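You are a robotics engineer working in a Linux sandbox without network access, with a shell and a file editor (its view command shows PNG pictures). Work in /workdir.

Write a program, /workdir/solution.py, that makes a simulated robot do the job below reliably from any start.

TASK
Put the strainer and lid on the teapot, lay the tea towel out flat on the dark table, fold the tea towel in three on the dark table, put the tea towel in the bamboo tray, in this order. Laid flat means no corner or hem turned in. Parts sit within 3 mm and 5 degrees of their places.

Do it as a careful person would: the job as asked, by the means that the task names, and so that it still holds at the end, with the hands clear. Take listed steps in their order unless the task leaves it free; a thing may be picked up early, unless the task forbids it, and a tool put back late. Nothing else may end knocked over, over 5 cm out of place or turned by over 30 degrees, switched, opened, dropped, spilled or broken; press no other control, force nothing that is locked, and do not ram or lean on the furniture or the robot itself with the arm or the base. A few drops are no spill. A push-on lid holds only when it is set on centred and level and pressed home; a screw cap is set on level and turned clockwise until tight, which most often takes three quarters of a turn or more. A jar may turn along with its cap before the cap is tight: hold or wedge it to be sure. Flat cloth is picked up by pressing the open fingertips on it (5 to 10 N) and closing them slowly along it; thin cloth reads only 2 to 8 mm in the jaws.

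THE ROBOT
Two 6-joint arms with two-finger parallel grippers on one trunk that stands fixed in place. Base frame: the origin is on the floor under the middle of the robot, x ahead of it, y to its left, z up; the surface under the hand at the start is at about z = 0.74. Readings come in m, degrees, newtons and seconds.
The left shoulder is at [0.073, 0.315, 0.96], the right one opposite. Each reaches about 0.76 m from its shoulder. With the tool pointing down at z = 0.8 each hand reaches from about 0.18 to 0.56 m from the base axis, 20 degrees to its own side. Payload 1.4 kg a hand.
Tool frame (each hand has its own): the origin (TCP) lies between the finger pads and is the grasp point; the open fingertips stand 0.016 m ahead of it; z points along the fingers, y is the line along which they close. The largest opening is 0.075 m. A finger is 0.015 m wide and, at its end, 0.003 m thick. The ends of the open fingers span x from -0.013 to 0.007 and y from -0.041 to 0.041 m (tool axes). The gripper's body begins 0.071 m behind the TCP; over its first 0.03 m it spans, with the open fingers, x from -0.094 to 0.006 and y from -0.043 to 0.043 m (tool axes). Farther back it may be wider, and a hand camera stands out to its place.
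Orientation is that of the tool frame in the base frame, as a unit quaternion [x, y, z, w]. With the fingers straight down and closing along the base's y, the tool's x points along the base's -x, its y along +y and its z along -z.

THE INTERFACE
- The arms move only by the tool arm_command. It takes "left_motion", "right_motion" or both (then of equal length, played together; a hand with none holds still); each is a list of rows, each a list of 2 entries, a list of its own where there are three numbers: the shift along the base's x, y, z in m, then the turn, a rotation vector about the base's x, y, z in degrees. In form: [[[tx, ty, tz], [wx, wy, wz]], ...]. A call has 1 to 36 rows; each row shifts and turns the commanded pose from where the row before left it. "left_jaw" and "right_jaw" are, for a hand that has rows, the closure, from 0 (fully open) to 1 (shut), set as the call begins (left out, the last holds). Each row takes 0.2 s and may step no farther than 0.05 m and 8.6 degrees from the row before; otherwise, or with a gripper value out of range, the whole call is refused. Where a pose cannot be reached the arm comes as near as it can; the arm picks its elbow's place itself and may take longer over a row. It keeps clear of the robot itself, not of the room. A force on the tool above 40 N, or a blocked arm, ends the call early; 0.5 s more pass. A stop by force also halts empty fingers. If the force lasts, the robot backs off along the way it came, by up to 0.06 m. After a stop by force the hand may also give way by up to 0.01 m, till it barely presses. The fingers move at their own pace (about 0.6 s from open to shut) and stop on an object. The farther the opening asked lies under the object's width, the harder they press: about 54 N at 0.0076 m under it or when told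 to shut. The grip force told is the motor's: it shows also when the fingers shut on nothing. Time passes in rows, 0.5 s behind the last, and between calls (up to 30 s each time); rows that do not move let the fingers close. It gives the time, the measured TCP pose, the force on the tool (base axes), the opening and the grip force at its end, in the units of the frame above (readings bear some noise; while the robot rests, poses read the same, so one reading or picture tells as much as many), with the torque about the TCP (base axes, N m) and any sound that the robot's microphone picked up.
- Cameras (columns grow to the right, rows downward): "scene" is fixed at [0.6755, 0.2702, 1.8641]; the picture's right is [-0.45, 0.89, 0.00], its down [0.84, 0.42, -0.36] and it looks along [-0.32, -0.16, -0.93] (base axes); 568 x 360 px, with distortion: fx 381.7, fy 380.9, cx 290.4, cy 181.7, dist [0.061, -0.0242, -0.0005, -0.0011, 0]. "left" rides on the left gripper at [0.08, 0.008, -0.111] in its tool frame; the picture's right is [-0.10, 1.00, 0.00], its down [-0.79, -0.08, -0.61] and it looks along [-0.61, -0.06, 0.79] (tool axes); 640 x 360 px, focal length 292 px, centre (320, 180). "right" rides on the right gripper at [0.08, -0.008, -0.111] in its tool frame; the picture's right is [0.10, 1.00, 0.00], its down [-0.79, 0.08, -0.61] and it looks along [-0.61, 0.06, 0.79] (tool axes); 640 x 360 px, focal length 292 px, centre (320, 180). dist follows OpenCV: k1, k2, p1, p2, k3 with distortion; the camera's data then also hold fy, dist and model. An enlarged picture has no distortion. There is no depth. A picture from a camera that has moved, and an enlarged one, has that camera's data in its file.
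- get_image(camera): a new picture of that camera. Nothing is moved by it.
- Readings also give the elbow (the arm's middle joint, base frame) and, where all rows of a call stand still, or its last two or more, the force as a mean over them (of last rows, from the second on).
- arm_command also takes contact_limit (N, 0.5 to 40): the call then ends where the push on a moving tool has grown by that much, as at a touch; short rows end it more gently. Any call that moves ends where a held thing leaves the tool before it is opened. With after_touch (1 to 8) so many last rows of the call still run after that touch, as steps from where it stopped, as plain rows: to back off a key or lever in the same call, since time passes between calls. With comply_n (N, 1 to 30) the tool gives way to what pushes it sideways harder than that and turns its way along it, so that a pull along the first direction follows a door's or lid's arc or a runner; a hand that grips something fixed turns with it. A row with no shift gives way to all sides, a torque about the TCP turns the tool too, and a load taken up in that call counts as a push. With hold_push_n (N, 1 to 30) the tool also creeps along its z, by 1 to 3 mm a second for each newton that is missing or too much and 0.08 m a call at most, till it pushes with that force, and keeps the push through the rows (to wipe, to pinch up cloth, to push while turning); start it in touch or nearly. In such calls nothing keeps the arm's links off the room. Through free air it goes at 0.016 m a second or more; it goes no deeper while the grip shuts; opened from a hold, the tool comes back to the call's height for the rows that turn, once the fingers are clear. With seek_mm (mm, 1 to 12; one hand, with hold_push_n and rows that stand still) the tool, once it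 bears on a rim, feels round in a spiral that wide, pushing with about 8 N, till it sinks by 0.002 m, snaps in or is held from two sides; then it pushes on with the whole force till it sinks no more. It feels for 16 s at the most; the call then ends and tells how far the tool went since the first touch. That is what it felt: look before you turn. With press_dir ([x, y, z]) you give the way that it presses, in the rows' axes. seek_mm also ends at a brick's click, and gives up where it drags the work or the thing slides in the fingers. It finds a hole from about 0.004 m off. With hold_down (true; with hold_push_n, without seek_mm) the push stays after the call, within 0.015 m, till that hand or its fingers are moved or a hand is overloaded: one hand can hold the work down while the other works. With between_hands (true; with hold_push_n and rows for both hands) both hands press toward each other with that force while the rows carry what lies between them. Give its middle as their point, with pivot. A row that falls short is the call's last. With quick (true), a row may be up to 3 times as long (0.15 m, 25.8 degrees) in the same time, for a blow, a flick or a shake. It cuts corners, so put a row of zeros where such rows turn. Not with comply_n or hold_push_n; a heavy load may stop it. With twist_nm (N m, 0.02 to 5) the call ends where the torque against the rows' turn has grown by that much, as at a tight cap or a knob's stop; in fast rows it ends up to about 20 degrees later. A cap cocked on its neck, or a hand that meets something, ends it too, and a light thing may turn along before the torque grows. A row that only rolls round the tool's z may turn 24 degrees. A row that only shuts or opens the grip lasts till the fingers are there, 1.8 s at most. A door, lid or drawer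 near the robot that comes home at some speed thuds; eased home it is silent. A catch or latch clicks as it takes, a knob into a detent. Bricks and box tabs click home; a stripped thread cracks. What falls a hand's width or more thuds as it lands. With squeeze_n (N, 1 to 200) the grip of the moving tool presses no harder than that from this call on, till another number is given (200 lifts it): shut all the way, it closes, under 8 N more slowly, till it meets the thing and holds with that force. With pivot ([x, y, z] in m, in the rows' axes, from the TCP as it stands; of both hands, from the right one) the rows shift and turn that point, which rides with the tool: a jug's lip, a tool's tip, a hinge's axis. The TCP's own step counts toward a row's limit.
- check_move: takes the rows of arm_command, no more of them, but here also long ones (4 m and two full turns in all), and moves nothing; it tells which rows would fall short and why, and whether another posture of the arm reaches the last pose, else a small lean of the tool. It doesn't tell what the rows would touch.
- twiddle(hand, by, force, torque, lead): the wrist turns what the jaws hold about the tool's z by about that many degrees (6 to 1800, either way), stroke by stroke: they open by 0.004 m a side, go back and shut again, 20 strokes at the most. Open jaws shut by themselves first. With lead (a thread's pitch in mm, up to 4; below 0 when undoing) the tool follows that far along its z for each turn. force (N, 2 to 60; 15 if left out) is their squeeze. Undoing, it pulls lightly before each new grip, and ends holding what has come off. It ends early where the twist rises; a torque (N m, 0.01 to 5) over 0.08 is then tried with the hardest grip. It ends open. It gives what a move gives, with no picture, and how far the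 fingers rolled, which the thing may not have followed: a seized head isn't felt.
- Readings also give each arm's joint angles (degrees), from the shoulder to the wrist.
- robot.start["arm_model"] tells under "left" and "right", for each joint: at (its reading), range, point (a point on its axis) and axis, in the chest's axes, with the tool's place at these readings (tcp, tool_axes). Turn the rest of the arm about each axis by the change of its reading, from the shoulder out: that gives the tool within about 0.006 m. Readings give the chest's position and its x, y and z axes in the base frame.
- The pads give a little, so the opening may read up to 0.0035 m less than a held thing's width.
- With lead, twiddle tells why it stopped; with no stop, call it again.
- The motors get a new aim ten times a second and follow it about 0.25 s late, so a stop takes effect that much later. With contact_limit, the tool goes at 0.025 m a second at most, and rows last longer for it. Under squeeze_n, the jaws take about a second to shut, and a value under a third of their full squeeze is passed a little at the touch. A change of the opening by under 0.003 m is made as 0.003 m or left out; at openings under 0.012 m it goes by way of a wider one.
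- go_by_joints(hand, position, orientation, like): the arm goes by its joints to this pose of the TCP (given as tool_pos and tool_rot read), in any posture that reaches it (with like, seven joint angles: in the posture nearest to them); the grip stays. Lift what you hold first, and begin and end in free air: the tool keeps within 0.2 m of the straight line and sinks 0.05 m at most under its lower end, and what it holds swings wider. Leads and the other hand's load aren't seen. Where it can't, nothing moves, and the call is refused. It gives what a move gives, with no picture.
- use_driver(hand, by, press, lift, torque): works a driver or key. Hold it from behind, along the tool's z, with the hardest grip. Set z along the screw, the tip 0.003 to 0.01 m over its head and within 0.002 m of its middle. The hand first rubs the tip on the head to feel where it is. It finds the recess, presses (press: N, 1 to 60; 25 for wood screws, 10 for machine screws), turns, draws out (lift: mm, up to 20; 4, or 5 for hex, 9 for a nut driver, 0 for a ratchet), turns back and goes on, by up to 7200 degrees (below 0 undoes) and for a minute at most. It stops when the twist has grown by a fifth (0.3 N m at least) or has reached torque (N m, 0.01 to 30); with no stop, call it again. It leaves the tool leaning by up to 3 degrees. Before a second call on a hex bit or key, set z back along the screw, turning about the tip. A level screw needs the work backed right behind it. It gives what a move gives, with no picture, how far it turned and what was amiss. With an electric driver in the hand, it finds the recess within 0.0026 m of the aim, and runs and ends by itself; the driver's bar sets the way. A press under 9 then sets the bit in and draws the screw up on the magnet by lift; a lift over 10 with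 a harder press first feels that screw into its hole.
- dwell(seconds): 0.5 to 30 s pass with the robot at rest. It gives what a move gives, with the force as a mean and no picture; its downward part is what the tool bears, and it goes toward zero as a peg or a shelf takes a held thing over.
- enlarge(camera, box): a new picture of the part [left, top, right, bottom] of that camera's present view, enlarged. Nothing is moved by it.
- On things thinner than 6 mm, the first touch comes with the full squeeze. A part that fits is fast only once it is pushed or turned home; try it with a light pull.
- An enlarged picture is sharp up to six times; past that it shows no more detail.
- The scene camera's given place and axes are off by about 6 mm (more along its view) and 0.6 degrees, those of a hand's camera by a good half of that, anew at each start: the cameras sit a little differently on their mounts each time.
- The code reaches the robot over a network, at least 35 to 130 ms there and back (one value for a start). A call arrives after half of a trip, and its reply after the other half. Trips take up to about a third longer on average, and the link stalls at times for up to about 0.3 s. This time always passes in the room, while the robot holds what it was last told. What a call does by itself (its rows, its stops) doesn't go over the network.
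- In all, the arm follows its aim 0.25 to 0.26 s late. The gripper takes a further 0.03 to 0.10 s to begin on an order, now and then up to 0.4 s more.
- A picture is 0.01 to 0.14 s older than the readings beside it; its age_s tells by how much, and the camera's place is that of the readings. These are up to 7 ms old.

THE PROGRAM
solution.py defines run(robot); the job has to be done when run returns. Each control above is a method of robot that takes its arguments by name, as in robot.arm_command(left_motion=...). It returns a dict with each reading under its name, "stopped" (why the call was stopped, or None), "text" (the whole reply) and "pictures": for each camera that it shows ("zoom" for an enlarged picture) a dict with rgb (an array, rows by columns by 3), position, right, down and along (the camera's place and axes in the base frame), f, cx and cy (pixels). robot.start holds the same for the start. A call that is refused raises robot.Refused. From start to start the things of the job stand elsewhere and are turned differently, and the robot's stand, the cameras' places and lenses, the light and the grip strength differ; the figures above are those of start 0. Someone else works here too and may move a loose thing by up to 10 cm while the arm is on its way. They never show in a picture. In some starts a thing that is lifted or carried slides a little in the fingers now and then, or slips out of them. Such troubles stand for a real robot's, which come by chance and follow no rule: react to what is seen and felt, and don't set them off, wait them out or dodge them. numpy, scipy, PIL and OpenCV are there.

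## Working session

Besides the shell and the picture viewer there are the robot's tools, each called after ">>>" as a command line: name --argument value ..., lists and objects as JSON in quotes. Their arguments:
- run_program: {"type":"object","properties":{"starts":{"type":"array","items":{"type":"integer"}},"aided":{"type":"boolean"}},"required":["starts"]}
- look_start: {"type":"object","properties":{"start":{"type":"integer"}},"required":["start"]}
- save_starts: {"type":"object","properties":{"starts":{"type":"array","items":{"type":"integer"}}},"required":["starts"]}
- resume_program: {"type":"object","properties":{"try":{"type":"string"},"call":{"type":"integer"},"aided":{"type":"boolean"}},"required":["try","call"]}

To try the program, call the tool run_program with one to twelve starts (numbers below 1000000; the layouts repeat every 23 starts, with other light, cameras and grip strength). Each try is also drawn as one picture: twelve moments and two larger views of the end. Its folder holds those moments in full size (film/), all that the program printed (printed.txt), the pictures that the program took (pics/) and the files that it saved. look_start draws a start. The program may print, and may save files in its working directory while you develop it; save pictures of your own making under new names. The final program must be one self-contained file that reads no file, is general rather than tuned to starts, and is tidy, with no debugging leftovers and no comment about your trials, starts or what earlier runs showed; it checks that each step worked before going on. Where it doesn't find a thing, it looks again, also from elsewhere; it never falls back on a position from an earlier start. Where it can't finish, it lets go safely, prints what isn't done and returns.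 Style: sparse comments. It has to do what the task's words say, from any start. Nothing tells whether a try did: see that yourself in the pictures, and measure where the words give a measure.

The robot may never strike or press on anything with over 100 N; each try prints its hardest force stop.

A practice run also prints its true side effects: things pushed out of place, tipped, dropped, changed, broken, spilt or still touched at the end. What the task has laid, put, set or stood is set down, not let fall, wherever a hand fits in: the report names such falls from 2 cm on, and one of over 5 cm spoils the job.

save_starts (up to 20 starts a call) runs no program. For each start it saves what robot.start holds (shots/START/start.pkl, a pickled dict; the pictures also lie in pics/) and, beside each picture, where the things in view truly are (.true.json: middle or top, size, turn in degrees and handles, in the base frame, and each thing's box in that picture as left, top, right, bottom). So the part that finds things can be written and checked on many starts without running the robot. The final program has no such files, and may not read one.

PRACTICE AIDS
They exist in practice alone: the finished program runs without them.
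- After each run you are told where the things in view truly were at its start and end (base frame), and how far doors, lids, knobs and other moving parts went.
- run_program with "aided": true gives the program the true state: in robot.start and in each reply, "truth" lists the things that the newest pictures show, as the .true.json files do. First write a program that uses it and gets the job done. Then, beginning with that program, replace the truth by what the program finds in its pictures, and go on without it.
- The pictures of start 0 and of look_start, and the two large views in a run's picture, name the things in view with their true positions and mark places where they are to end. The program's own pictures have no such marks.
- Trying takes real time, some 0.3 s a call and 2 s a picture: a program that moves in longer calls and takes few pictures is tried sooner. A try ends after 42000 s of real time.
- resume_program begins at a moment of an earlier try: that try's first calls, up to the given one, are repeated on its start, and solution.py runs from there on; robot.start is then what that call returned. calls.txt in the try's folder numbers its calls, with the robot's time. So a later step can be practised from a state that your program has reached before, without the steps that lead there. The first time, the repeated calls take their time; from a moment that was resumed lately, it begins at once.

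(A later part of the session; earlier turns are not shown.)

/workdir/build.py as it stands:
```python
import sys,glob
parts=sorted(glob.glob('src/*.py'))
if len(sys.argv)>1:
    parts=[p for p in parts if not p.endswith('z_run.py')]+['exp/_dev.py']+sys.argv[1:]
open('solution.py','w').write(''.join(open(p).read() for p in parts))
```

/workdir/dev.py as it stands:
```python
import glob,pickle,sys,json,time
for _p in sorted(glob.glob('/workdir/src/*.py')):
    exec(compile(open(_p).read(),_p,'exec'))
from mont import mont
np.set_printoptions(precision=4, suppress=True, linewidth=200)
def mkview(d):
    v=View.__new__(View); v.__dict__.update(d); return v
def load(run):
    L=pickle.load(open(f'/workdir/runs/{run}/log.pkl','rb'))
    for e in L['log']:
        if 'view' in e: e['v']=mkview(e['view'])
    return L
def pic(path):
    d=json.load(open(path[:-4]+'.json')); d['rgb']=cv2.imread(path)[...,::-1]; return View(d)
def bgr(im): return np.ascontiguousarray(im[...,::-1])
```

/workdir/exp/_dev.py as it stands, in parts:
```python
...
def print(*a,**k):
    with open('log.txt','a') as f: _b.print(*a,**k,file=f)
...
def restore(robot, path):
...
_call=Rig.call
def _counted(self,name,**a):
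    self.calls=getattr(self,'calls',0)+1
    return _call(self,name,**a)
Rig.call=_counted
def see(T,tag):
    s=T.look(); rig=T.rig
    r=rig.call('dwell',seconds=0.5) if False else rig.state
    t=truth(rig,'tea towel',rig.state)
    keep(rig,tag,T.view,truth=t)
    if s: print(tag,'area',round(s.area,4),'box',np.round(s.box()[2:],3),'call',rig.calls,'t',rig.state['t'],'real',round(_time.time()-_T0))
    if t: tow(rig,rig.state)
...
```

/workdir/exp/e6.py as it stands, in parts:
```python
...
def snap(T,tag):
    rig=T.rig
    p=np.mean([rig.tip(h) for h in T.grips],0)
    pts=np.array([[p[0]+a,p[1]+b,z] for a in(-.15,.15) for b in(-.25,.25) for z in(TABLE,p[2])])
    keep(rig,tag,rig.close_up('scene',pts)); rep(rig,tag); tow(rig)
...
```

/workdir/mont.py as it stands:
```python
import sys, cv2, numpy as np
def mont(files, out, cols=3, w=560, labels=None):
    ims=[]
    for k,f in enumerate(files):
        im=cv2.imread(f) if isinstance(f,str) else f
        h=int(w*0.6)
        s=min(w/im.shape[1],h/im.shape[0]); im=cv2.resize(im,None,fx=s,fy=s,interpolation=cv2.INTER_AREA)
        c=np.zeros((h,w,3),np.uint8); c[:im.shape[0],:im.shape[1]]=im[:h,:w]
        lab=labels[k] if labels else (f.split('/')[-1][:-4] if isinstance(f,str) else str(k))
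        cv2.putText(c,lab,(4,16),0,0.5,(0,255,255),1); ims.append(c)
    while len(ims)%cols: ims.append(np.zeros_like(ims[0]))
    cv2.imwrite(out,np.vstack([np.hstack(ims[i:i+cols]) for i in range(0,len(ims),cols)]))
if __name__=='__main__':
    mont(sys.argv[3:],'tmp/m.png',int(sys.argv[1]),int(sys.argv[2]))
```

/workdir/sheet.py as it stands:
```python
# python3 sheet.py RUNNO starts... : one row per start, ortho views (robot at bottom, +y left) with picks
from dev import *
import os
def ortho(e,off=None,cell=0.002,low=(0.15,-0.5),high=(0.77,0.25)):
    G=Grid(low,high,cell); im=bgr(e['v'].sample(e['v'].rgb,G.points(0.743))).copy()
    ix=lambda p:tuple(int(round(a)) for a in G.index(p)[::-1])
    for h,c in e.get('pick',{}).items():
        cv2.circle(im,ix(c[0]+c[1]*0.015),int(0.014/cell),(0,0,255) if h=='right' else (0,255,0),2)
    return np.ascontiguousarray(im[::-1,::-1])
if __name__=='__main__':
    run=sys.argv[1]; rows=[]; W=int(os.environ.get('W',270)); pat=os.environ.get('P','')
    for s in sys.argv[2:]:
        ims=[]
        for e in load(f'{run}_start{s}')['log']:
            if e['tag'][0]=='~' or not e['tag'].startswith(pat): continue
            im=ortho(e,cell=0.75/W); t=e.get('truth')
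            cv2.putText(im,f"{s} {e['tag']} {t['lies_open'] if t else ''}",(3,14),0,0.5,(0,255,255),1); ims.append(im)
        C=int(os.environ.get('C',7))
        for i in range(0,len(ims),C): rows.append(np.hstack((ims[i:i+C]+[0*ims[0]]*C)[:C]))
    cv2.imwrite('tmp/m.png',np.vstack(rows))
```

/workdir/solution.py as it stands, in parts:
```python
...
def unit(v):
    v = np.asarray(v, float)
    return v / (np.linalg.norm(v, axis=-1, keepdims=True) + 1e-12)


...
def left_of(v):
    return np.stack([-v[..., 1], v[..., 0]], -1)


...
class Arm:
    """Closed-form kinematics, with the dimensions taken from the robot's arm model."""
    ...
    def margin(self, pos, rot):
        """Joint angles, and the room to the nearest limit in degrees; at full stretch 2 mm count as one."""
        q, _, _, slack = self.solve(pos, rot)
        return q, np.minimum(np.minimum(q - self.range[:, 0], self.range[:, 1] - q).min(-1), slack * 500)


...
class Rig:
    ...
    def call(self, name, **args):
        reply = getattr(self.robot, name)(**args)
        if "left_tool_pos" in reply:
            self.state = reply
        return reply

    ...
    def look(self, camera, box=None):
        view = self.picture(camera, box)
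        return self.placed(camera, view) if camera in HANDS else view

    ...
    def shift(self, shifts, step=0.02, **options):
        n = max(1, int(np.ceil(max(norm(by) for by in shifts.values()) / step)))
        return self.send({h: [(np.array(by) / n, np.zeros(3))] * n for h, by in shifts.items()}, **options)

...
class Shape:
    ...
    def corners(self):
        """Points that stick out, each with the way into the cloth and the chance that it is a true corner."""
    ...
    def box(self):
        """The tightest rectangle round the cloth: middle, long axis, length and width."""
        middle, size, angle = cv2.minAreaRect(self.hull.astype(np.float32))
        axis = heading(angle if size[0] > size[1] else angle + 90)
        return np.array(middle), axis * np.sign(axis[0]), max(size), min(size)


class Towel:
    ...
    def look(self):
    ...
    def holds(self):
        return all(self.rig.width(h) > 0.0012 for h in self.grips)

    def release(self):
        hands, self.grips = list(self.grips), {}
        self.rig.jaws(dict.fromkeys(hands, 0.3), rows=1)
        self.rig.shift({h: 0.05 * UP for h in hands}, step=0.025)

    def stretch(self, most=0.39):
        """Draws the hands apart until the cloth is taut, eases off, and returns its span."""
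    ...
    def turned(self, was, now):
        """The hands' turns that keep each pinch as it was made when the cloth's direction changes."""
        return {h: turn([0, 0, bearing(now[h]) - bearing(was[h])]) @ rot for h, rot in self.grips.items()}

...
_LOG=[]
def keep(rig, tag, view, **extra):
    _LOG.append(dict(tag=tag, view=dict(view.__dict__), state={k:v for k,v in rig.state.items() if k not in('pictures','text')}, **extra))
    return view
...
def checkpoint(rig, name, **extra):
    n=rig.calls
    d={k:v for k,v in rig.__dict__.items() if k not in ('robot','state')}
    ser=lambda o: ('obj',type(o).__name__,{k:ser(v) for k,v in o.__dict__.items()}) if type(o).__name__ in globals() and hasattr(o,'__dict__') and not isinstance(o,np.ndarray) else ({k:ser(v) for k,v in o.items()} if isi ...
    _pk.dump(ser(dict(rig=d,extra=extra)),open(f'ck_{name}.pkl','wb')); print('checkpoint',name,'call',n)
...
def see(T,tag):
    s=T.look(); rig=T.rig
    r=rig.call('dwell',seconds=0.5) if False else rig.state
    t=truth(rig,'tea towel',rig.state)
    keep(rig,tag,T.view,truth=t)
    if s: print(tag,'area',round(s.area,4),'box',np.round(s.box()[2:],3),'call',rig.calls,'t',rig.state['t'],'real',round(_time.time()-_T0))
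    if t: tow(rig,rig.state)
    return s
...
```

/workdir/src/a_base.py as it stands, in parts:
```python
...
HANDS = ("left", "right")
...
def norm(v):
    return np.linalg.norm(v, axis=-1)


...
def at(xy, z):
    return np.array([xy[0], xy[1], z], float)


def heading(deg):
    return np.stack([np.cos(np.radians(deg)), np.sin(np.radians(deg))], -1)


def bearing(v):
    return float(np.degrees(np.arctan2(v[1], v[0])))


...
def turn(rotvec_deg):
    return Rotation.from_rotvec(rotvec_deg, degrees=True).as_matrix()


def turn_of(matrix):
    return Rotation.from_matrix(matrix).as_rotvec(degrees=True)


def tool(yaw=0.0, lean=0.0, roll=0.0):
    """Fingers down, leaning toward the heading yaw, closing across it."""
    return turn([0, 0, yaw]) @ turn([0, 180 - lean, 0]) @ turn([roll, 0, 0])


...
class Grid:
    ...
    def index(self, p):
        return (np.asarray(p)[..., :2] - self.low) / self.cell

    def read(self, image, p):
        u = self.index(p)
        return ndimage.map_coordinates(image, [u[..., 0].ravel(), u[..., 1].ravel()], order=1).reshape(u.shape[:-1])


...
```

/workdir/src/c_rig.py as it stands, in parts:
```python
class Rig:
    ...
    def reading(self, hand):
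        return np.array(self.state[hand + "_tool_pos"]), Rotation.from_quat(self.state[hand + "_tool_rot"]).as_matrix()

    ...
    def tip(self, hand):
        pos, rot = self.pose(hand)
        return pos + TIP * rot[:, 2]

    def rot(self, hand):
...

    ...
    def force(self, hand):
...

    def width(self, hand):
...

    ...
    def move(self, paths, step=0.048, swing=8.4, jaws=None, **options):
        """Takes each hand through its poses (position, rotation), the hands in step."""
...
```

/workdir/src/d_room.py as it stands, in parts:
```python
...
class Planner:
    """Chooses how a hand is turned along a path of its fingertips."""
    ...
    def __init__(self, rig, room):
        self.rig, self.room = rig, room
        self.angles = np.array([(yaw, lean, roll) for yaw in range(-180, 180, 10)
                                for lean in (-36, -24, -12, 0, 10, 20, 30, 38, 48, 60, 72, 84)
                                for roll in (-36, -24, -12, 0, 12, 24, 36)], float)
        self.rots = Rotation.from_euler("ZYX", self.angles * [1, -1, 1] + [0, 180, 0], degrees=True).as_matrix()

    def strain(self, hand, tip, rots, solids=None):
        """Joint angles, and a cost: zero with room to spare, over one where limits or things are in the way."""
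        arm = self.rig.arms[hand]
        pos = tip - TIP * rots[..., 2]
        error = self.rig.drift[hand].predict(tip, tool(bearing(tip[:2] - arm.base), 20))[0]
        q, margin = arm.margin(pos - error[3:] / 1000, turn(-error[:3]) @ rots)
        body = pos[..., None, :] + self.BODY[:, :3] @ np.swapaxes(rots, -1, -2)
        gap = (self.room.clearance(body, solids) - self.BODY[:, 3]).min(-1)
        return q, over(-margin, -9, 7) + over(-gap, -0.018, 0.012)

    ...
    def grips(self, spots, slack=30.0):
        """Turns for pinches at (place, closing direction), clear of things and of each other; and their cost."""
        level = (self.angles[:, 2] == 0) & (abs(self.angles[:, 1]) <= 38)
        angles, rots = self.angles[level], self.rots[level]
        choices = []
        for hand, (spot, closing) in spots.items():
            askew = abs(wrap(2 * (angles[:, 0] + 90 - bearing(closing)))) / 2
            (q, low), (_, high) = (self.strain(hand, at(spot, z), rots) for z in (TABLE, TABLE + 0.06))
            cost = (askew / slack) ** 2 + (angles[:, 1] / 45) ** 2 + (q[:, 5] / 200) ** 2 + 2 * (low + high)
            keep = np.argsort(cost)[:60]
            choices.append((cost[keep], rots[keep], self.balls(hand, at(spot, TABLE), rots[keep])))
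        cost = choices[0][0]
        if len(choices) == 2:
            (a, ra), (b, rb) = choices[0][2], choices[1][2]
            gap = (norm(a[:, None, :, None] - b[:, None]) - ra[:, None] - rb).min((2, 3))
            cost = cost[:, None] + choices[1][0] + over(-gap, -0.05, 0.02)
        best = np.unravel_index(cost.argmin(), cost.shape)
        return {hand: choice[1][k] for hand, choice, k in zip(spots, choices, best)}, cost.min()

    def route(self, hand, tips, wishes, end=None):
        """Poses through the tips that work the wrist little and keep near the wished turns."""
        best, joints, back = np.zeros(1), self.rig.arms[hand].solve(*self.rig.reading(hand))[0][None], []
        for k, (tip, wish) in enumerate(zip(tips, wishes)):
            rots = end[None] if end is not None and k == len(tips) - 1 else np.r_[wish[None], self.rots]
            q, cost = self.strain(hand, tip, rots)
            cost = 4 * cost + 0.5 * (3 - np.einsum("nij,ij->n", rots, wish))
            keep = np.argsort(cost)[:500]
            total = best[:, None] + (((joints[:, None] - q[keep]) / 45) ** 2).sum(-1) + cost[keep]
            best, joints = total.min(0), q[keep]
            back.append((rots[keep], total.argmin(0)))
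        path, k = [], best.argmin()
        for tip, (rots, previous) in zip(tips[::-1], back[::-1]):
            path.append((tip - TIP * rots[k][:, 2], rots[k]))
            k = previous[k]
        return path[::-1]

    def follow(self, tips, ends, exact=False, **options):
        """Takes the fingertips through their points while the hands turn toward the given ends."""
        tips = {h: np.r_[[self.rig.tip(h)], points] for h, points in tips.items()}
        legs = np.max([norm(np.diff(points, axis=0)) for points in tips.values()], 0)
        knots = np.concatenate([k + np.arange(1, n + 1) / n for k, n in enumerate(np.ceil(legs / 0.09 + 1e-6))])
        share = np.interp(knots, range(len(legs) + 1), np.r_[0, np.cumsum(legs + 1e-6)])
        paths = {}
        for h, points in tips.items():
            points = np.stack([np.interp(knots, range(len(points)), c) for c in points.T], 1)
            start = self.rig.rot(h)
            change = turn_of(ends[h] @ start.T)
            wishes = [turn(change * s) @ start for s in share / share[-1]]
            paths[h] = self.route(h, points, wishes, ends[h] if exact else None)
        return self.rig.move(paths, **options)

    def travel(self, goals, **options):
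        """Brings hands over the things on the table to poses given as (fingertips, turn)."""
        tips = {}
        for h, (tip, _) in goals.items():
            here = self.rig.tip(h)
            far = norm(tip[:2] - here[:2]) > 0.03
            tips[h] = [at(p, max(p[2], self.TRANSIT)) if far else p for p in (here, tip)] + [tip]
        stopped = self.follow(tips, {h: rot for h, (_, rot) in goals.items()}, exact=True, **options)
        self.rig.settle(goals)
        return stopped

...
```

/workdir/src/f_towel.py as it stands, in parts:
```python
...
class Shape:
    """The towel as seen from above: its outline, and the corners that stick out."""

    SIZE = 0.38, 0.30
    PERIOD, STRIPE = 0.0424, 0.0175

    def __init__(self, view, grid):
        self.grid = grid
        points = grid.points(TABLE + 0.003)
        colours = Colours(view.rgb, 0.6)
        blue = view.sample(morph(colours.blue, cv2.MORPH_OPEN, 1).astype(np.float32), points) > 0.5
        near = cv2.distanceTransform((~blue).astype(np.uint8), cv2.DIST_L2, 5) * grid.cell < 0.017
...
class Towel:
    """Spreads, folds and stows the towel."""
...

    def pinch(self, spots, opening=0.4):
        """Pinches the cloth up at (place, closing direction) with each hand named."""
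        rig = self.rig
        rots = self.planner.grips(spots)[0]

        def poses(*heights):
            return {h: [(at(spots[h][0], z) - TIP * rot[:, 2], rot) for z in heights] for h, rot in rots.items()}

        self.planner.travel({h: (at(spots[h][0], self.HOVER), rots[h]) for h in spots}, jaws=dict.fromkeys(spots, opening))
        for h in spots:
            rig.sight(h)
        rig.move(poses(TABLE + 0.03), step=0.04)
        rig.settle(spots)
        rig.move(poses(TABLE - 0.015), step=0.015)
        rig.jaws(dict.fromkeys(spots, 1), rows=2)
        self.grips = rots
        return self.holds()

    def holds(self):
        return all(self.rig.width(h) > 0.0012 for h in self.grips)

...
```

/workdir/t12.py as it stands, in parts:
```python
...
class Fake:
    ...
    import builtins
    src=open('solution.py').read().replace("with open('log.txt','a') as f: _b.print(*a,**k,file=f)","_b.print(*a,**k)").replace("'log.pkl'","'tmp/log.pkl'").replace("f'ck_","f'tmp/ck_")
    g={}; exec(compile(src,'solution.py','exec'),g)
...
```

View /workdir/runs/010_start5/film.png

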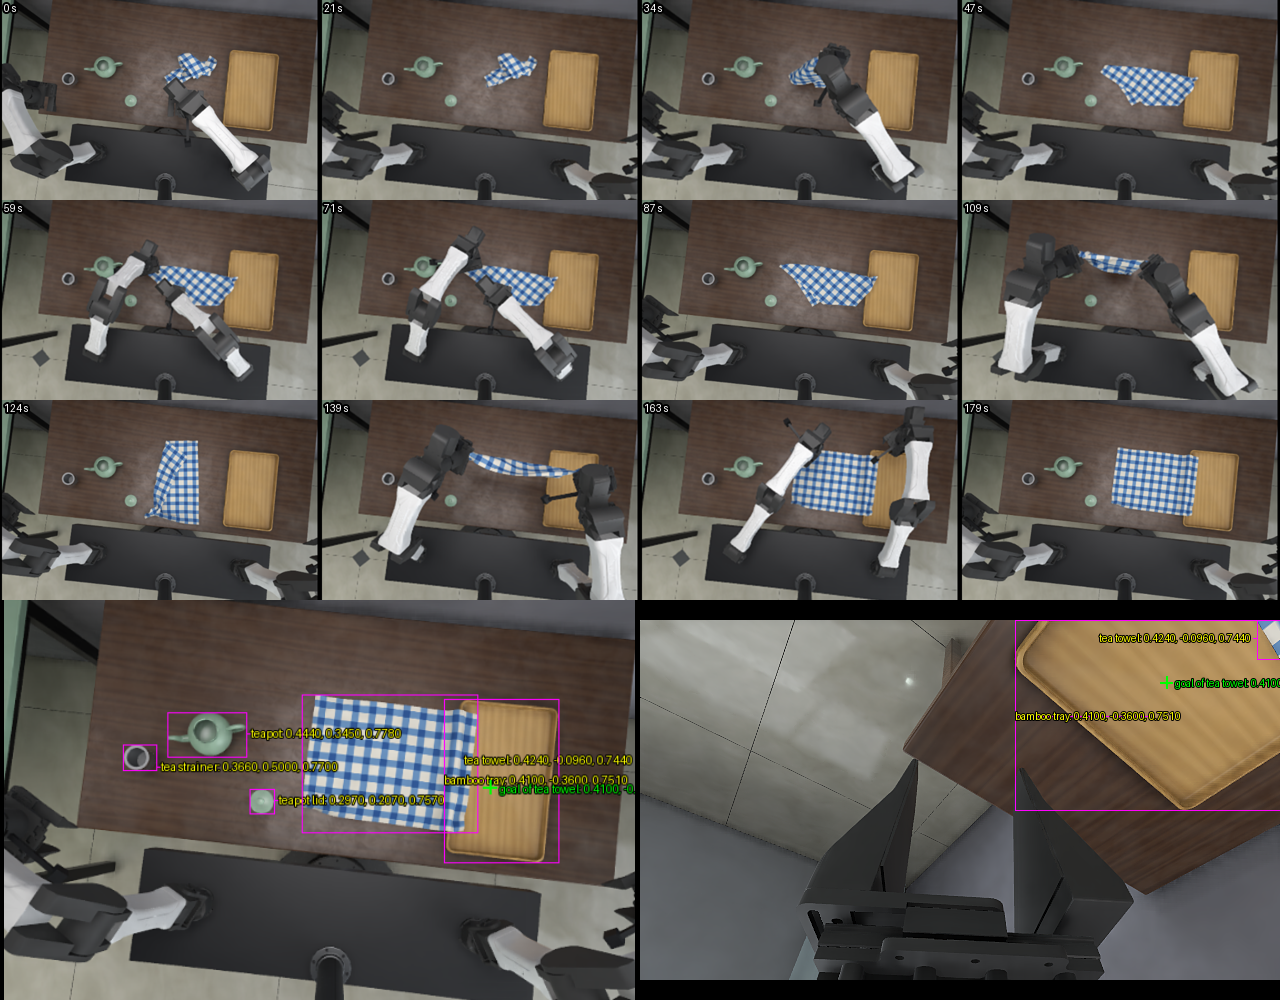

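```bash
cd /workdir && python3 - <<'E'
p='src/d_room.py'; s=open(p).read()
old=s[s.index("        self.angles = np.array([(yaw"):s.index("    def strain(")]
new='''        self.angles = np.array([(yaw, lean) for yaw in range(-180, 180, 5) for lean in (-36, -24, -12, 0, 10, 20, 30, 38)])
        self.level = np.array([tool(yaw, lean) for yaw, lean in self.angles])
        tilts = [turn(tilt * at(heading(side - 90), 0)) for tilt in range(10, 100, 10)
                 for side in (0, 25, -25, 50, -50, 90, -90, 135, -135, 180)]
        spins = [turn([0, 0, s * spin]) for spin in (0, 15, 30, 45, 65, 90, 120, 150) for s in (1, -1)][1:]
        self.changes = np.array([tilt @ spin for tilt in [np.eye(3)] + tilts for spin in spins])

'''
s=s.replace(old,new)
s=s.replace('''        level = (self.angles[:, 2] == 0) & (abs(self.angles[:, 1]) <= 38)
        angles, rots = self.angles[level], self.rots[level]
''','''        angles, rots = self.angles, self.level
''')
s=s.replace("keep = np.argsort(cost)[:60]","keep = np.argsort(cost)[:90]")
s=s.replace('''            rots = end[None] if end is not None and k == len(tips) - 1 else np.r_[wish[None], self.rots]
''','''            outward = turn([0, 0, bearing(tip[:2] - self.rig.arms[hand].base)])
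            rots = end[None] if end is not None and k == len(tips) - 1 else outward @ self.changes @ outward.T @ wish
''')
old=s[s.index("    def follow("):s.index("    def travel(")]
new='''    def paths(self, tips, ends, exact=False):
        """Poses that take the fingertips through their points while the hands turn toward the given ends."""
        tips = {h: np.r_[[self.rig.tip(h)], points] for h, points in tips.items()}
        legs = np.max([norm(np.diff(points, axis=0)) for points in tips.values()], 0)
        knots = np.concatenate([k + np.arange(1, n + 1) / n for k, n in enumerate(np.ceil(legs / 0.09 + 1e-6))])
        share = np.interp(knots, range(len(legs) + 1), np.r_[0, np.cumsum(legs + 1e-6)])
        paths = {}
        for h, points in tips.items():
            points = np.stack([np.interp(knots, range(len(points)), c) for c in points.T], 1)
            start = self.rig.rot(h)
            change = turn_of(ends[h] @ start.T)
            wishes = [turn(change * s) @ start for s in share / share[-1]]
            paths[h] = self.route(h, points, wishes, ends[h] if exact else None)
        return paths

    def follow(self, tips, ends, exact=False, **options):
        return self.rig.move(self.paths(tips, ends, exact), **options)

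'''
s=s.replace(old,new)
open(p,'w').write(s)
p='src/f_towel.py'; s=open(p).read()
s=s.replace("SIZE = 0.38, 0.30","SIZE = 0.42, 0.29")
s=s.replace('''    def pinch(self, spots, opening=0.4):''','''    def pinch(self, spots, opening=0.4, slack=30.0):''').replace("rots = self.planner.grips(spots)[0]","rots = self.planner.grips(spots, slack)[0]")
s=s.replace('''jaws=dict.fromkeys(spots, opening))''','''jaws=opening if isinstance(opening, dict) else dict.fromkeys(spots, opening))''')
s=s.replace("> 0.0012","> 0.0008")
open(p,'w').write(s)
p='exp/_dev.py'; s=open(p).read()
old=s[s.index("def _counted"):s.index("Rig.call=_counted")]
new='''def _counted(self,name,**a):
    self.calls=getattr(self,'calls',0)+1
    t0=self.state['t']; r=_call(self,name,**a)
    if name=='arm_command':
        with open('moves.txt','a') as f:
            hs=[h for h in HANDS if h+'_motion' in a]
            _b.print(self.calls,f"n={len(a[hs[0]+'_motion'])} dt={r['t']-t0:.1f}",*[f"| {h[0]} tip={self.tip(h).round(3)} lag={((self.aim[h][0]+np.sum([x[0] for x in a[h+'_motion']],0)-self.reading(h)[0])*1000).round(0)} z={self.rot(h)[:,2].round(1)} F={self.force(h).round(0)} w={self.width(h)*1000:.1f}/{r[h+'_gripper_force']:.0f}" for h in hs],'STOP '+r['stopped'] if r['stopped'] else '',file=f)
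        with open('texts.txt','a') as f: _b.print(self.calls,r['text'],file=f)
    return r
'''
s=s.replace(old,new)
s+='''def resumed(robot,path):
    rig,x=restore(robot,'/workdir/runs/'+path) if not path.startswith('{') else None
    room=x['room']; P=Planner(rig,room); T=Towel(rig,room,P); return rig,room,P,T
'''
open(p,'w').write(s)
E
grep -n "restore" exp/e5.py; cat exp/e5.py; ls runs/010_start9; cat runs/008_start10/log.txt | head
```

```text
def run(robot):
    print(list(robot.start))
    s0=_pk.load(open('/workdir/shots/10/start.pkl','rb'))
    class F: start=s0
    rig=Rig(F); rig.robot=robot; rig.call('dwell',seconds=0.5); rep(rig,'r'); tow(rig,rig.state)
    rig.look('left'); rig.look('right')
    rig.shift({'left':[0,-0.04,0]}); 
    rig.move({'left':[(np.array([0.42,0.14,1.2]),tool(-30,70))],'right':[(np.array([0.42,-0.2,1.25]),tool(20,70))]}); tow(rig)
    rig.jaws({'left':0}); rep(rig,'open'); tow(rig)
    rig.move({'left':[(np.array([0.36,0.12,1.05]),tool(-65,60))],'right':[(np.array([0.45,-0.1,1.28]),tool(30,75))]}); rep(rig,'look'); tow(rig)
    rig.look('left')
    rig.call('dwell',seconds=2); tow(rig)
    z=np.zeros(3)
    rig.send({'right':[(np.array([0,0,s*0.1]),z) for s in (1,-1,1,-1,1,-1,0)]},quick=True); rep(rig,'shake'); tow(rig)
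    rig.look('left'); rig.look('right')
calls.txt
ck_s0.pkl
ck_s1.pkl
ck_s2.pkl
ck_s3.pkl
ck_s4.pkl
ck_s5.pkl
ck_s6.pkl
film
film.png
log.pkl
log.txt
pics
printed.txt
solution.py
['stopped', 'text', 't', 'left_tool_pos', 'left_tool_rot', 'left_wrist_force', 'left_ft_torque', 'left_gripper_width', 'left_gripper_force', 'left_joint angles', 'left_elbow', 'right_tool_pos', 'right_tool_rot', 'right_wrist_force', 'right_ft_torque', 'right_gripper_width', 'right_gripper_force', 'right_joint angles', 'right_elbow', 'chest position', 'chest axes', 'taken', 'truth', 'pictures', 'arm_model']
[r] t=37.5 real=244  | l: [0.416 0.203 1.054] F=[  1. -12.  -1.] w=8.0 gf=37.3 | r: [ 0.426 -0.247  1.062] F=[ 0. 12.  1.] w=2.1 gf=56.4
    towel [[0.445, 0.189, 1.042], [0.438, 0.057, 0.893], [0.432, -0.235, 1.057], [0.414, -0.054, 0.971]] open 0.12 top 1.13 sides [0.199 0.335 0.201 0.255] diag [0.424 0.138]
    towel [[0.456, 0.151, 1.209], [0.448, 0.073, 1.029], [0.425, -0.222, 1.231], [0.404, -0.044, 1.099]] open 0.12 top 1.284 sides [0.196 0.358 0.223 0.23 ] diag [0.375 0.143]
[open] t=41.4 real=296  | l: [0.428 0.163 1.199] F=[-1.  0. -3.] w=75.0 gf=0.1 | r: [ 0.417 -0.232  1.232] F=[ 0.  1. -0.] w=2.1 gf=57.0
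    towel [[0.425, -0.368, 0.77], [0.463, -0.327, 0.862], [0.425, -0.226, 1.231], [0.416, -0.176, 1.0]] open 0.14 top 1.248 sides [0.108 0.384 0.237 0.3  ] diag [0.482 0.21 ]
[look] t=43.4 real=311  | l: [0.361 0.121 1.056] F=[ 3. -1.  3.] w=75.0 gf=0.0 | r: [ 0.449 -0.106  1.282] F=[-2. -1. -1.] w=2.1 gf=57.1
    towel [[0.411, -0.1, 0.798], [0.482, -0.113, 0.9], [0.456, -0.098, 1.283], [0.354, -0.167, 1.057]] open 0.09 top 1.298 sides [0.125 0.384 0.257 0.274] diag [0.487 0.21 ]
    towel [[0.514, -0.072, 0.805], [0.508, -0.076, 0.907], [0.456, -0.098, 1.284], [0.428, -0.058, 1.047]] open 0.09 top 1.298 sides [0.102 0.381 0.242 0.257] diag [0.483 0.162]
[shake] t=47.2 real=345  | l: [0.36  0.121 1.054] F=[0. 0. 1.] w=75.0 gf=0.0 | r: [ 0.448 -0.104  1.336] F=[2. 1. 3.] w=2.1 gf=56.9
```

```bash
cd /workdir && cat > exp/e8.py <<'E'
def near_corners(s):
    m,a,L,W=s.box(); cs=s.corners(); out={}
    for h,sg in zip(HANDS,(1,-1)):
        p=m-a*L/2+sg*left_of(a)*W/2
        c=min(cs,key=lambda c:norm(c.tip-p)); out[h]=c.tip
    return out,a
def relay(T,s,kind,motion,y0=0.02):
    rig,P=T.rig,T.planner
    C,a=near_corners(s); b=left_of(a); SG=T.SIDE
    if kind=='edge': spots={h:(C[h]+0.020*a-SG[h]*0.012*b,a) for h in HANDS}; op=0.6
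    if kind=='straddle': spots={h:(C[h]+0.008*a-SG[h]*0.012*b,a) for h in HANDS}; op=0.45
    if kind=='tip': spots={h:(C[h]+0.012*unit(a-SG[h]*b),unit(a-SG[h]*b)) for h in HANDS}; op=0.5
    if kind=='bis': spots={h:(C[h]+0.015*unit(a-SG[h]*b),left_of(unit(a-SG[h]*b))) for h in HANDS}; op=0.4
    _LOG[-1]['pick']={h:(spots[h][0],np.zeros(2)) for h in HANDS}
    ok=T.pinch(spots,op,10); print(kind,motion,'pinch',ok,[rig.width(h) for h in HANDS])
    rig.shift({h:[0,0,0.05] for h in HANDS})
    for h in HANDS: keep(rig,'~p',rig.look(h))
    if not T.holds(): return T.release()
    ends=T.turned({h:a for h in HANDS},{h:np.array([1.,0]) for h in HANDS})
    d=norm(spots['left'][0]-spots['right'][0])-0.01
    way=lambda pts,d:{h:[[x,y0+SG[h]*d/2,z] for x,z in pts] for h in HANDS}
    P.follow(way([(0.33,0.95),(0.42,1.19)],d),ends)
    d=T.stretch(0.5); print('span',d); T.snap('hang')
    for h in HANDS: keep(rig,'~h',rig.look(h))
    x1=T.room.near+0.03
    if motion=='slow':
        P.follow(way([(0.72,1.18)],d),ends); T.snap('far')
        P.follow(way([(0.64,1.11),(x1+0.1,0.81),(x1+0.03,0.78),(x1,0.748)],d),ends,step=0.04)
    else:
        P.follow(way([(0.38,1.18)],d),ends); rig.call('dwell',seconds=0.6)
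        rig.move(P.paths(way([(0.70,1.17),(0.62,1.05),(x1+0.2,0.84)],d),ends),step=0.13,swing=25,quick=True); T.snap('flung')
        P.follow(way([(x1+0.03,0.78),(x1,0.748)],d),ends,step=0.04)
    T.release()
@guarded
def run(robot):
    rig,room,P,T=resumed(robot,'010_start9/ck_s6.pkl')
    for k,(kind,motion) in enumerate([('edge','slow'),('straddle','fling'),('tip','slow'),('bis','fling'),(None,None)]):
        s=see(T,f's{k}'); checkpoint(rig,f's{k}',room=room)
        if kind: relay(T,s,kind,motion)
E
python3 build.py exp/e8.py; cat > t15.py <<'E'
# dry run for resumed experiments: python3 t15.py RUN TAG
from t12 import *
import t12
run,tag=sys.argv[1:3]
L=load(run); e=[e for e in L['log'] if e['tag']==tag][0]; v=e['v']
p=dict(rgb=v.rgb,position=v.pos,right=v.rot[:,0],down=v.rot[:,1],along=v.rot[:,2],f=v.f[0],cx=v.c[0]+.5,cy=v.c[1]+.5)
start.update(e['state']); start['pictures']['scene']=p; start['arm_model']=L['start']['arm_model']
src=open('solution.py').read().replace("with open('log.txt','a') as f: _b.print(*a,**k,file=f)","_b.print(*a,**k)").replace("'log.pkl'","'tmp/log.pkl'").replace("f'ck_","f'tmp/ck_").replace("'moves.txt'","'tmp/moves.txt'").replace("'texts.txt'","'tmp/texts.txt'")
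g={}; exec(compile(src,'solution.py','exec'),g)
start['text']=''
def ac(s,**a):
    st=dict(s.st); k=3 if a.get('quick') else 1
    for h in HANDS:
        if h+'_motion' in a:
            p=np.array(st[h+'_tool_pos']); R=Rotation.from_quat(st[h+'_tool_rot']).as_matrix(); worst=99
            for t,w in a[h+'_motion']:
                assert norm(t)<=.05*k and norm(w)<=8.6*k,(t,w)
                p=p+t; R=turn(w)@R; worst=min(worst,s.arms[h].margin(p,R)[1])
            if worst<3 or k==3: print(h,len(a[h+'_motion']),p.round(3),R[:,2].round(2),'margin',round(worst,1))
            st[h+'_tool_pos']=p.tolist(); st[h+'_tool_rot']=Rotation.from_matrix(R).as_quat().tolist()
    s.st=st; return st
Fake.arm_command=ac
f=Fake(); f.arms={h:Arm(start['arm_model'][h],np.array([0,0,.96])) for h in HANDS}
g['Rig'].learn=lambda *a,**k:None
g['Towel'].stretch=lambda s,*a:norm(s.rig.tip('left')-s.rig.tip('right'))
g['run'](f)
E
sed -i "s/f'tmp\/ck_\")/f'tmp\/ck_\").replace(\"'moves.txt'\",\"'tmp\/moves.txt'\").replace(\"'texts.txt'\",\"'tmp\/texts.txt'\")/" t12.py; python3 t15.py 010_start9 s6 2>&1 | grep -v towel | cut -c1-160 | head -40
```

```text
s0 area 0.1152 box [0.409 0.302] call 3 t 191.1 real 0
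checkpoint s0 call 3
edge slow pinch True [0.0527, 0.0527]
span 0.24239652625631425
[hang] t=191.1 real=1  | l: [0.409 0.146 1.2  ] F=[2. 3. 2.] w=52.7 gf=0.1 | r: [ 0.409 -0.107  1.2  ] F=[ 3. -4.  2.] w=52.7 gf=0.1
[far] t=191.1 real=1  | l: [0.705 0.145 1.183] F=[2. 3. 2.] w=52.7 gf=0.1 | r: [ 0.705 -0.106  1.183] F=[ 3. -4.  2.] w=52.7 gf=0.1
s1 area 0.1152 box [0.409 0.302] call 24 t 191.1 real 2
checkpoint s1 call 24
straddle fling pinch True [0.0527, 0.0527]
span 0.2423652374207346
[hang] t=191.1 real=2  | l: [0.409 0.146 1.2  ] F=[2. 3. 2.] w=52.7 gf=0.1 | r: [ 0.409 -0.107  1.2  ] F=[ 3. -4.  2.] w=52.7 gf=0.1
left 6 [0.463 0.148 0.856] [-0.05  0.01 -1.  ] margin 17.6
right 6 [ 0.458 -0.088  0.859] [ 0.    0.02 -1.  ] margin 10.4
[flung] t=191.1 real=2  | l: [0.464 0.142 0.856] F=[2. 3. 2.] w=52.7 gf=0.1 | r: [ 0.464 -0.101  0.856] F=[ 3. -4.  2.] w=52.7 gf=0.1
s2 area 0.1152 box [0.409 0.302] call 47 t 191.1 real 3
checkpoint s2 call 47
tip slow pinch True [0.0527, 0.0527]
span 0.24894075971172805
[hang] t=191.1 real=3  | l: [0.409 0.149 1.2  ] F=[2. 3. 2.] w=52.7 gf=0.1 | r: [ 0.409 -0.11   1.2  ] F=[ 3. -4.  2.] w=52.7 gf=0.1
[far] t=191.1 real=4  | l: [0.705 0.148 1.183] F=[2. 3. 2.] w=52.7 gf=0.1 | r: [ 0.705 -0.109  1.183] F=[ 3. -4.  2.] w=52.7 gf=0.1
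s3 area 0.1152 box [0.409 0.302] call 68 t 191.1 real 4
checkpoint s3 call 68
bis fling pinch True [0.0527, 0.0527]
span 0.2449788473392038
[hang] t=191.1 real=5  | l: [0.408 0.148 1.198] F=[2. 3. 2.] w=52.7 gf=0.1 | r: [ 0.409 -0.108  1.2  ] F=[ 3. -4.  2.] w=52.7 gf=0.1
left 6 [0.462 0.152 0.857] [-0.05  0.01 -1.  ] margin 14.7
right 6 [ 0.455 -0.091  0.858] [ 0.16  0.1  -0.98] margin 18.6
[flung] t=191.1 real=5  | l: [0.464 0.143 0.856] F=[2. 3. 2.] w=52.7 gf=0.1 | r: [ 0.462 -0.104  0.856] F=[ 3. -4.  2.] w=52.7 gf=0.1
s4 area 0.1152 box [0.409 0.302] call 91 t 191.1 real 5
checkpoint s4 call 91
```

>>> resume_program --try "runs/010_start9" --call 119 --aided true

```text
start 9: the program ran to its end; ended at 297 s after 91 calls; force stops 0; side effects: none; picture: runs/011_start9/film.png
truly, at the start (base frame, m): teapot middle [0.554, 0.346, 0.778], turned -81.0 degrees; tea strainer middle [0.321, 0.429, 0.77], turned -38.0 degrees; teapot lid middle [0.366, 0.245, 0.757], turned -143.0 degrees; tea towel middle [0.456, -0.075, 0.761], its own corners [[0.382, 0.016, 0.741], [0.395, -0.081, 0.741], [0.566, -0.156, 0.744], [0.476, -0.155, 0.765]], 19% lying open; dark table top [0.535, 0.0, 0.74], turned -90.0 degrees; towel tray top [0.46, -0.36, 0.746], turned -90.0 degrees; bamboo tray middle [0.46, -0.36, 0.751], turned -90.0 degrees
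truly, at the end (base frame, m): teapot middle [0.554, 0.346, 0.778], turned -81.0 degrees; tea strainer middle [0.321, 0.429, 0.77], turned -38.0 degrees; teapot lid middle [0.366, 0.245, 0.757], turned -143.0 degrees; tea towel middle [0.452, 0.01, 0.742], its own corners [[0.637, -0.162, 0.744], [0.672, 0.13, 0.741], [0.268, 0.173, 0.756], [0.231, -0.103, 0.74]], 97% lying open; dark table top [0.535, 0.0, 0.74], turned -90.0 degrees; towel tray top [0.46, -0.36, 0.746], turned -90.0 degrees; bamboo tray middle [0.46, -0.36, 0.751], turned -90.0 degrees
```

```bash
cd /workdir && cat > lg.sh <<'E'
#!/bin/bash
sed -E 's/array//g; s/np.float(64|32)//g; s/([0-9]\.[0-9]{3})[0-9]+/\1/g; s/  +/ /g' "$@" | grep -v "^checkpoint"
E
chmod +x lg.sh; ./lg.sh runs/011_start9/log.txt | cut -c1-190; W=370 C=5 python3 sheet.py 011 9; cp tmp/m.png tmp/a.png; python3 - <<'E'
from dev import *
H=[e for e in load('011_start9')['log'] if e['tag'][0]=='~']
mont([bgr(e['v'].rgb) for e in H],'tmp/b.png',6,308,[e['tag'] for e in H])
a=cv2.imread('tmp/a.png'); b=cv2.imread('tmp/b.png'); w=max(a.shape[1],b.shape[1])
pad=lambda i:np.pad(i,((0,0),(0,w-i.shape[1]),(0,0)))
cv2.imwrite('tmp/m.png',np.vstack([pad(a),pad(b)]))
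E
```

```text
s0 area 0.115 box [0.41 0.302] call 3 t 192.5 real 1746
 towel [[0.657, -0.126, 0.746], [0.609, 0.16, 0.741], [0.258, 0.147, 0.761], [0.254, -0.128, 0.741]] open 0.93 top 0.761 sides [0.29 0.352 0.276 0.403] diag [0.484 0.457]
edge slow pinch False [0.0, 0.0]
s1 area 0.112 box [0.418 0.301] call 17 t 207.0 real 1815
 towel [[0.657, -0.126, 0.746], [0.609, 0.16, 0.741], [0.258, 0.147, 0.761], [0.254, -0.128, 0.741]] open 0.93 top 0.761 sides [0.29 0.352 0.276 0.403] diag [0.484 0.457]
straddle fling pinch True [0.004, 0.002]
span 0.289
[hang] t=225.1 real=2021 | l: [0.409 0.172 1.195] F=[-1. 0. -2.] w=2.0 gf=50.8 | r: [ 0.409 -0.13 1.198] F=[-5. -2. -9.] w=2.0 gf=50.6
 towel [[0.419, -0.038, 0.824], [0.418, 0.223, 0.879], [0.411, 0.152, 1.136], [0.416, -0.123, 1.182]] open 0.11 top 1.203 sides [0.267 0.267 0.279 0.368] diag [0.365 0.46 ]
[flung] t=229.9 real=2082 | l: [0.468 0.165 0.85 ] F=[-3. 1. -1.] w=2.0 gf=50.5 | r: [ 0.469 -0.13 0.847] F=[-4. -0. -3.] w=2.0 gf=50.6
 towel [[0.774, -0.062, 0.744], [0.731, 0.226, 0.741], [0.433, 0.161, 0.795], [0.465, -0.13, 0.833]] open 0.75 top 0.848 sides [0.291 0.31 0.295 0.329] diag [0.411 0.454]
s2 area 0.100 box [0.351 0.311] call 43 t 238.1 real 2138
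 towel [[0.717, -0.055, 0.744], [0.664, 0.232, 0.741], [0.35, 0.157, 0.761], [0.377, -0.119, 0.741]] open 0.8 top 0.761 sides [0.292 0.323 0.278 0.346] diag [0.424 0.453]
tip slow pinch True [0.001, 0.002]
span 0.256
[hang] t=252.4 real=2274 | l: [0.405 0.153 1.198] F=[-0. -2. -1.] w=1.7 gf=51.4 | r: [ 0.404 -0.115 1.2 ] F=[-0. -0. -0.] w=2.0 gf=50.9
 towel [[0.442, -0.125, 0.818], [0.435, 0.163, 0.808], [0.401, 0.17, 1.208], [0.405, -0.09, 1.187]] open 0.13 top 1.208 sides [0.288 0.402 0.261 0.372] diag [0.491 0.457]
[far] t=255.0 real=2311 | l: [0.707 0.151 1.173] F=[-12. 0. -5.] w=1.7 gf=51.0 | r: [ 0.703 -0.113 1.181] F=[-16. -1. -8.] w=2.0 gf=50.9
 towel [[0.749, -0.14, 0.808], [0.776, 0.145, 0.787], [0.696, 0.169, 1.174], [0.715, -0.084, 1.173]] open 0.16 top 1.181 sides [0.287 0.396 0.254 0.371] diag [0.482 0.453]
s3 area 0.124 box [0.422 0.303] call 66 t 264.5 real 2406
 towel [[0.656, -0.121, 0.744], [0.66, 0.17, 0.741], [0.247, 0.179, 0.753], [0.254, -0.102, 0.741]] open 1.0 top 0.753 sides [0.291 0.413 0.281 0.402] diag [0.507 0.489]
bis fling pinch True [0.002, 0.003]
span 0.265
[hang] t=283.9 real=2605 | l: [0.405 0.159 1.194] F=[-2. 1. -4.] w=1.7 gf=50.7 | r: [ 0.408 -0.118 1.2 ] F=[-1. -1. -1.] w=2.7 gf=6.6
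 towel [[0.456, -0.136, 0.839], [0.452, 0.15, 0.829], [0.4, 0.166, 1.187], [0.418, -0.108, 1.17]] open 0.1 top 1.214 sides [0.286 0.362 0.275 0.334] diag [0.464 0.429]
[flung] t=288.2 real=2664 | l: [0.466 0.156 0.848] F=[ 4. -4. -1.] w=1.7 gf=51.1 | r: [ 0.463 -0.115 0.851] F=[ 9. 5. -0.] w=2.7 gf=6.4
 towel [[0.782, -0.126, 0.745], [0.691, 0.14, 0.741], [0.455, 0.165, 0.846], [0.448, -0.111, 0.821]] open 0.7 top 0.848 sides [0.281 0.26 0.277 0.343] diag [0.449 0.358]
s4 area 0.121 box [0.428 0.305] call 91 t 296.9 real 2731
 towel [[0.637, -0.162, 0.744], [0.672, 0.13, 0.741], [0.268, 0.173, 0.756], [0.231, -0.103, 0.74]] open 0.97 top 0.756 sides [0.294 0.407 0.279 0.41 ] diag [0.499 0.499]
```

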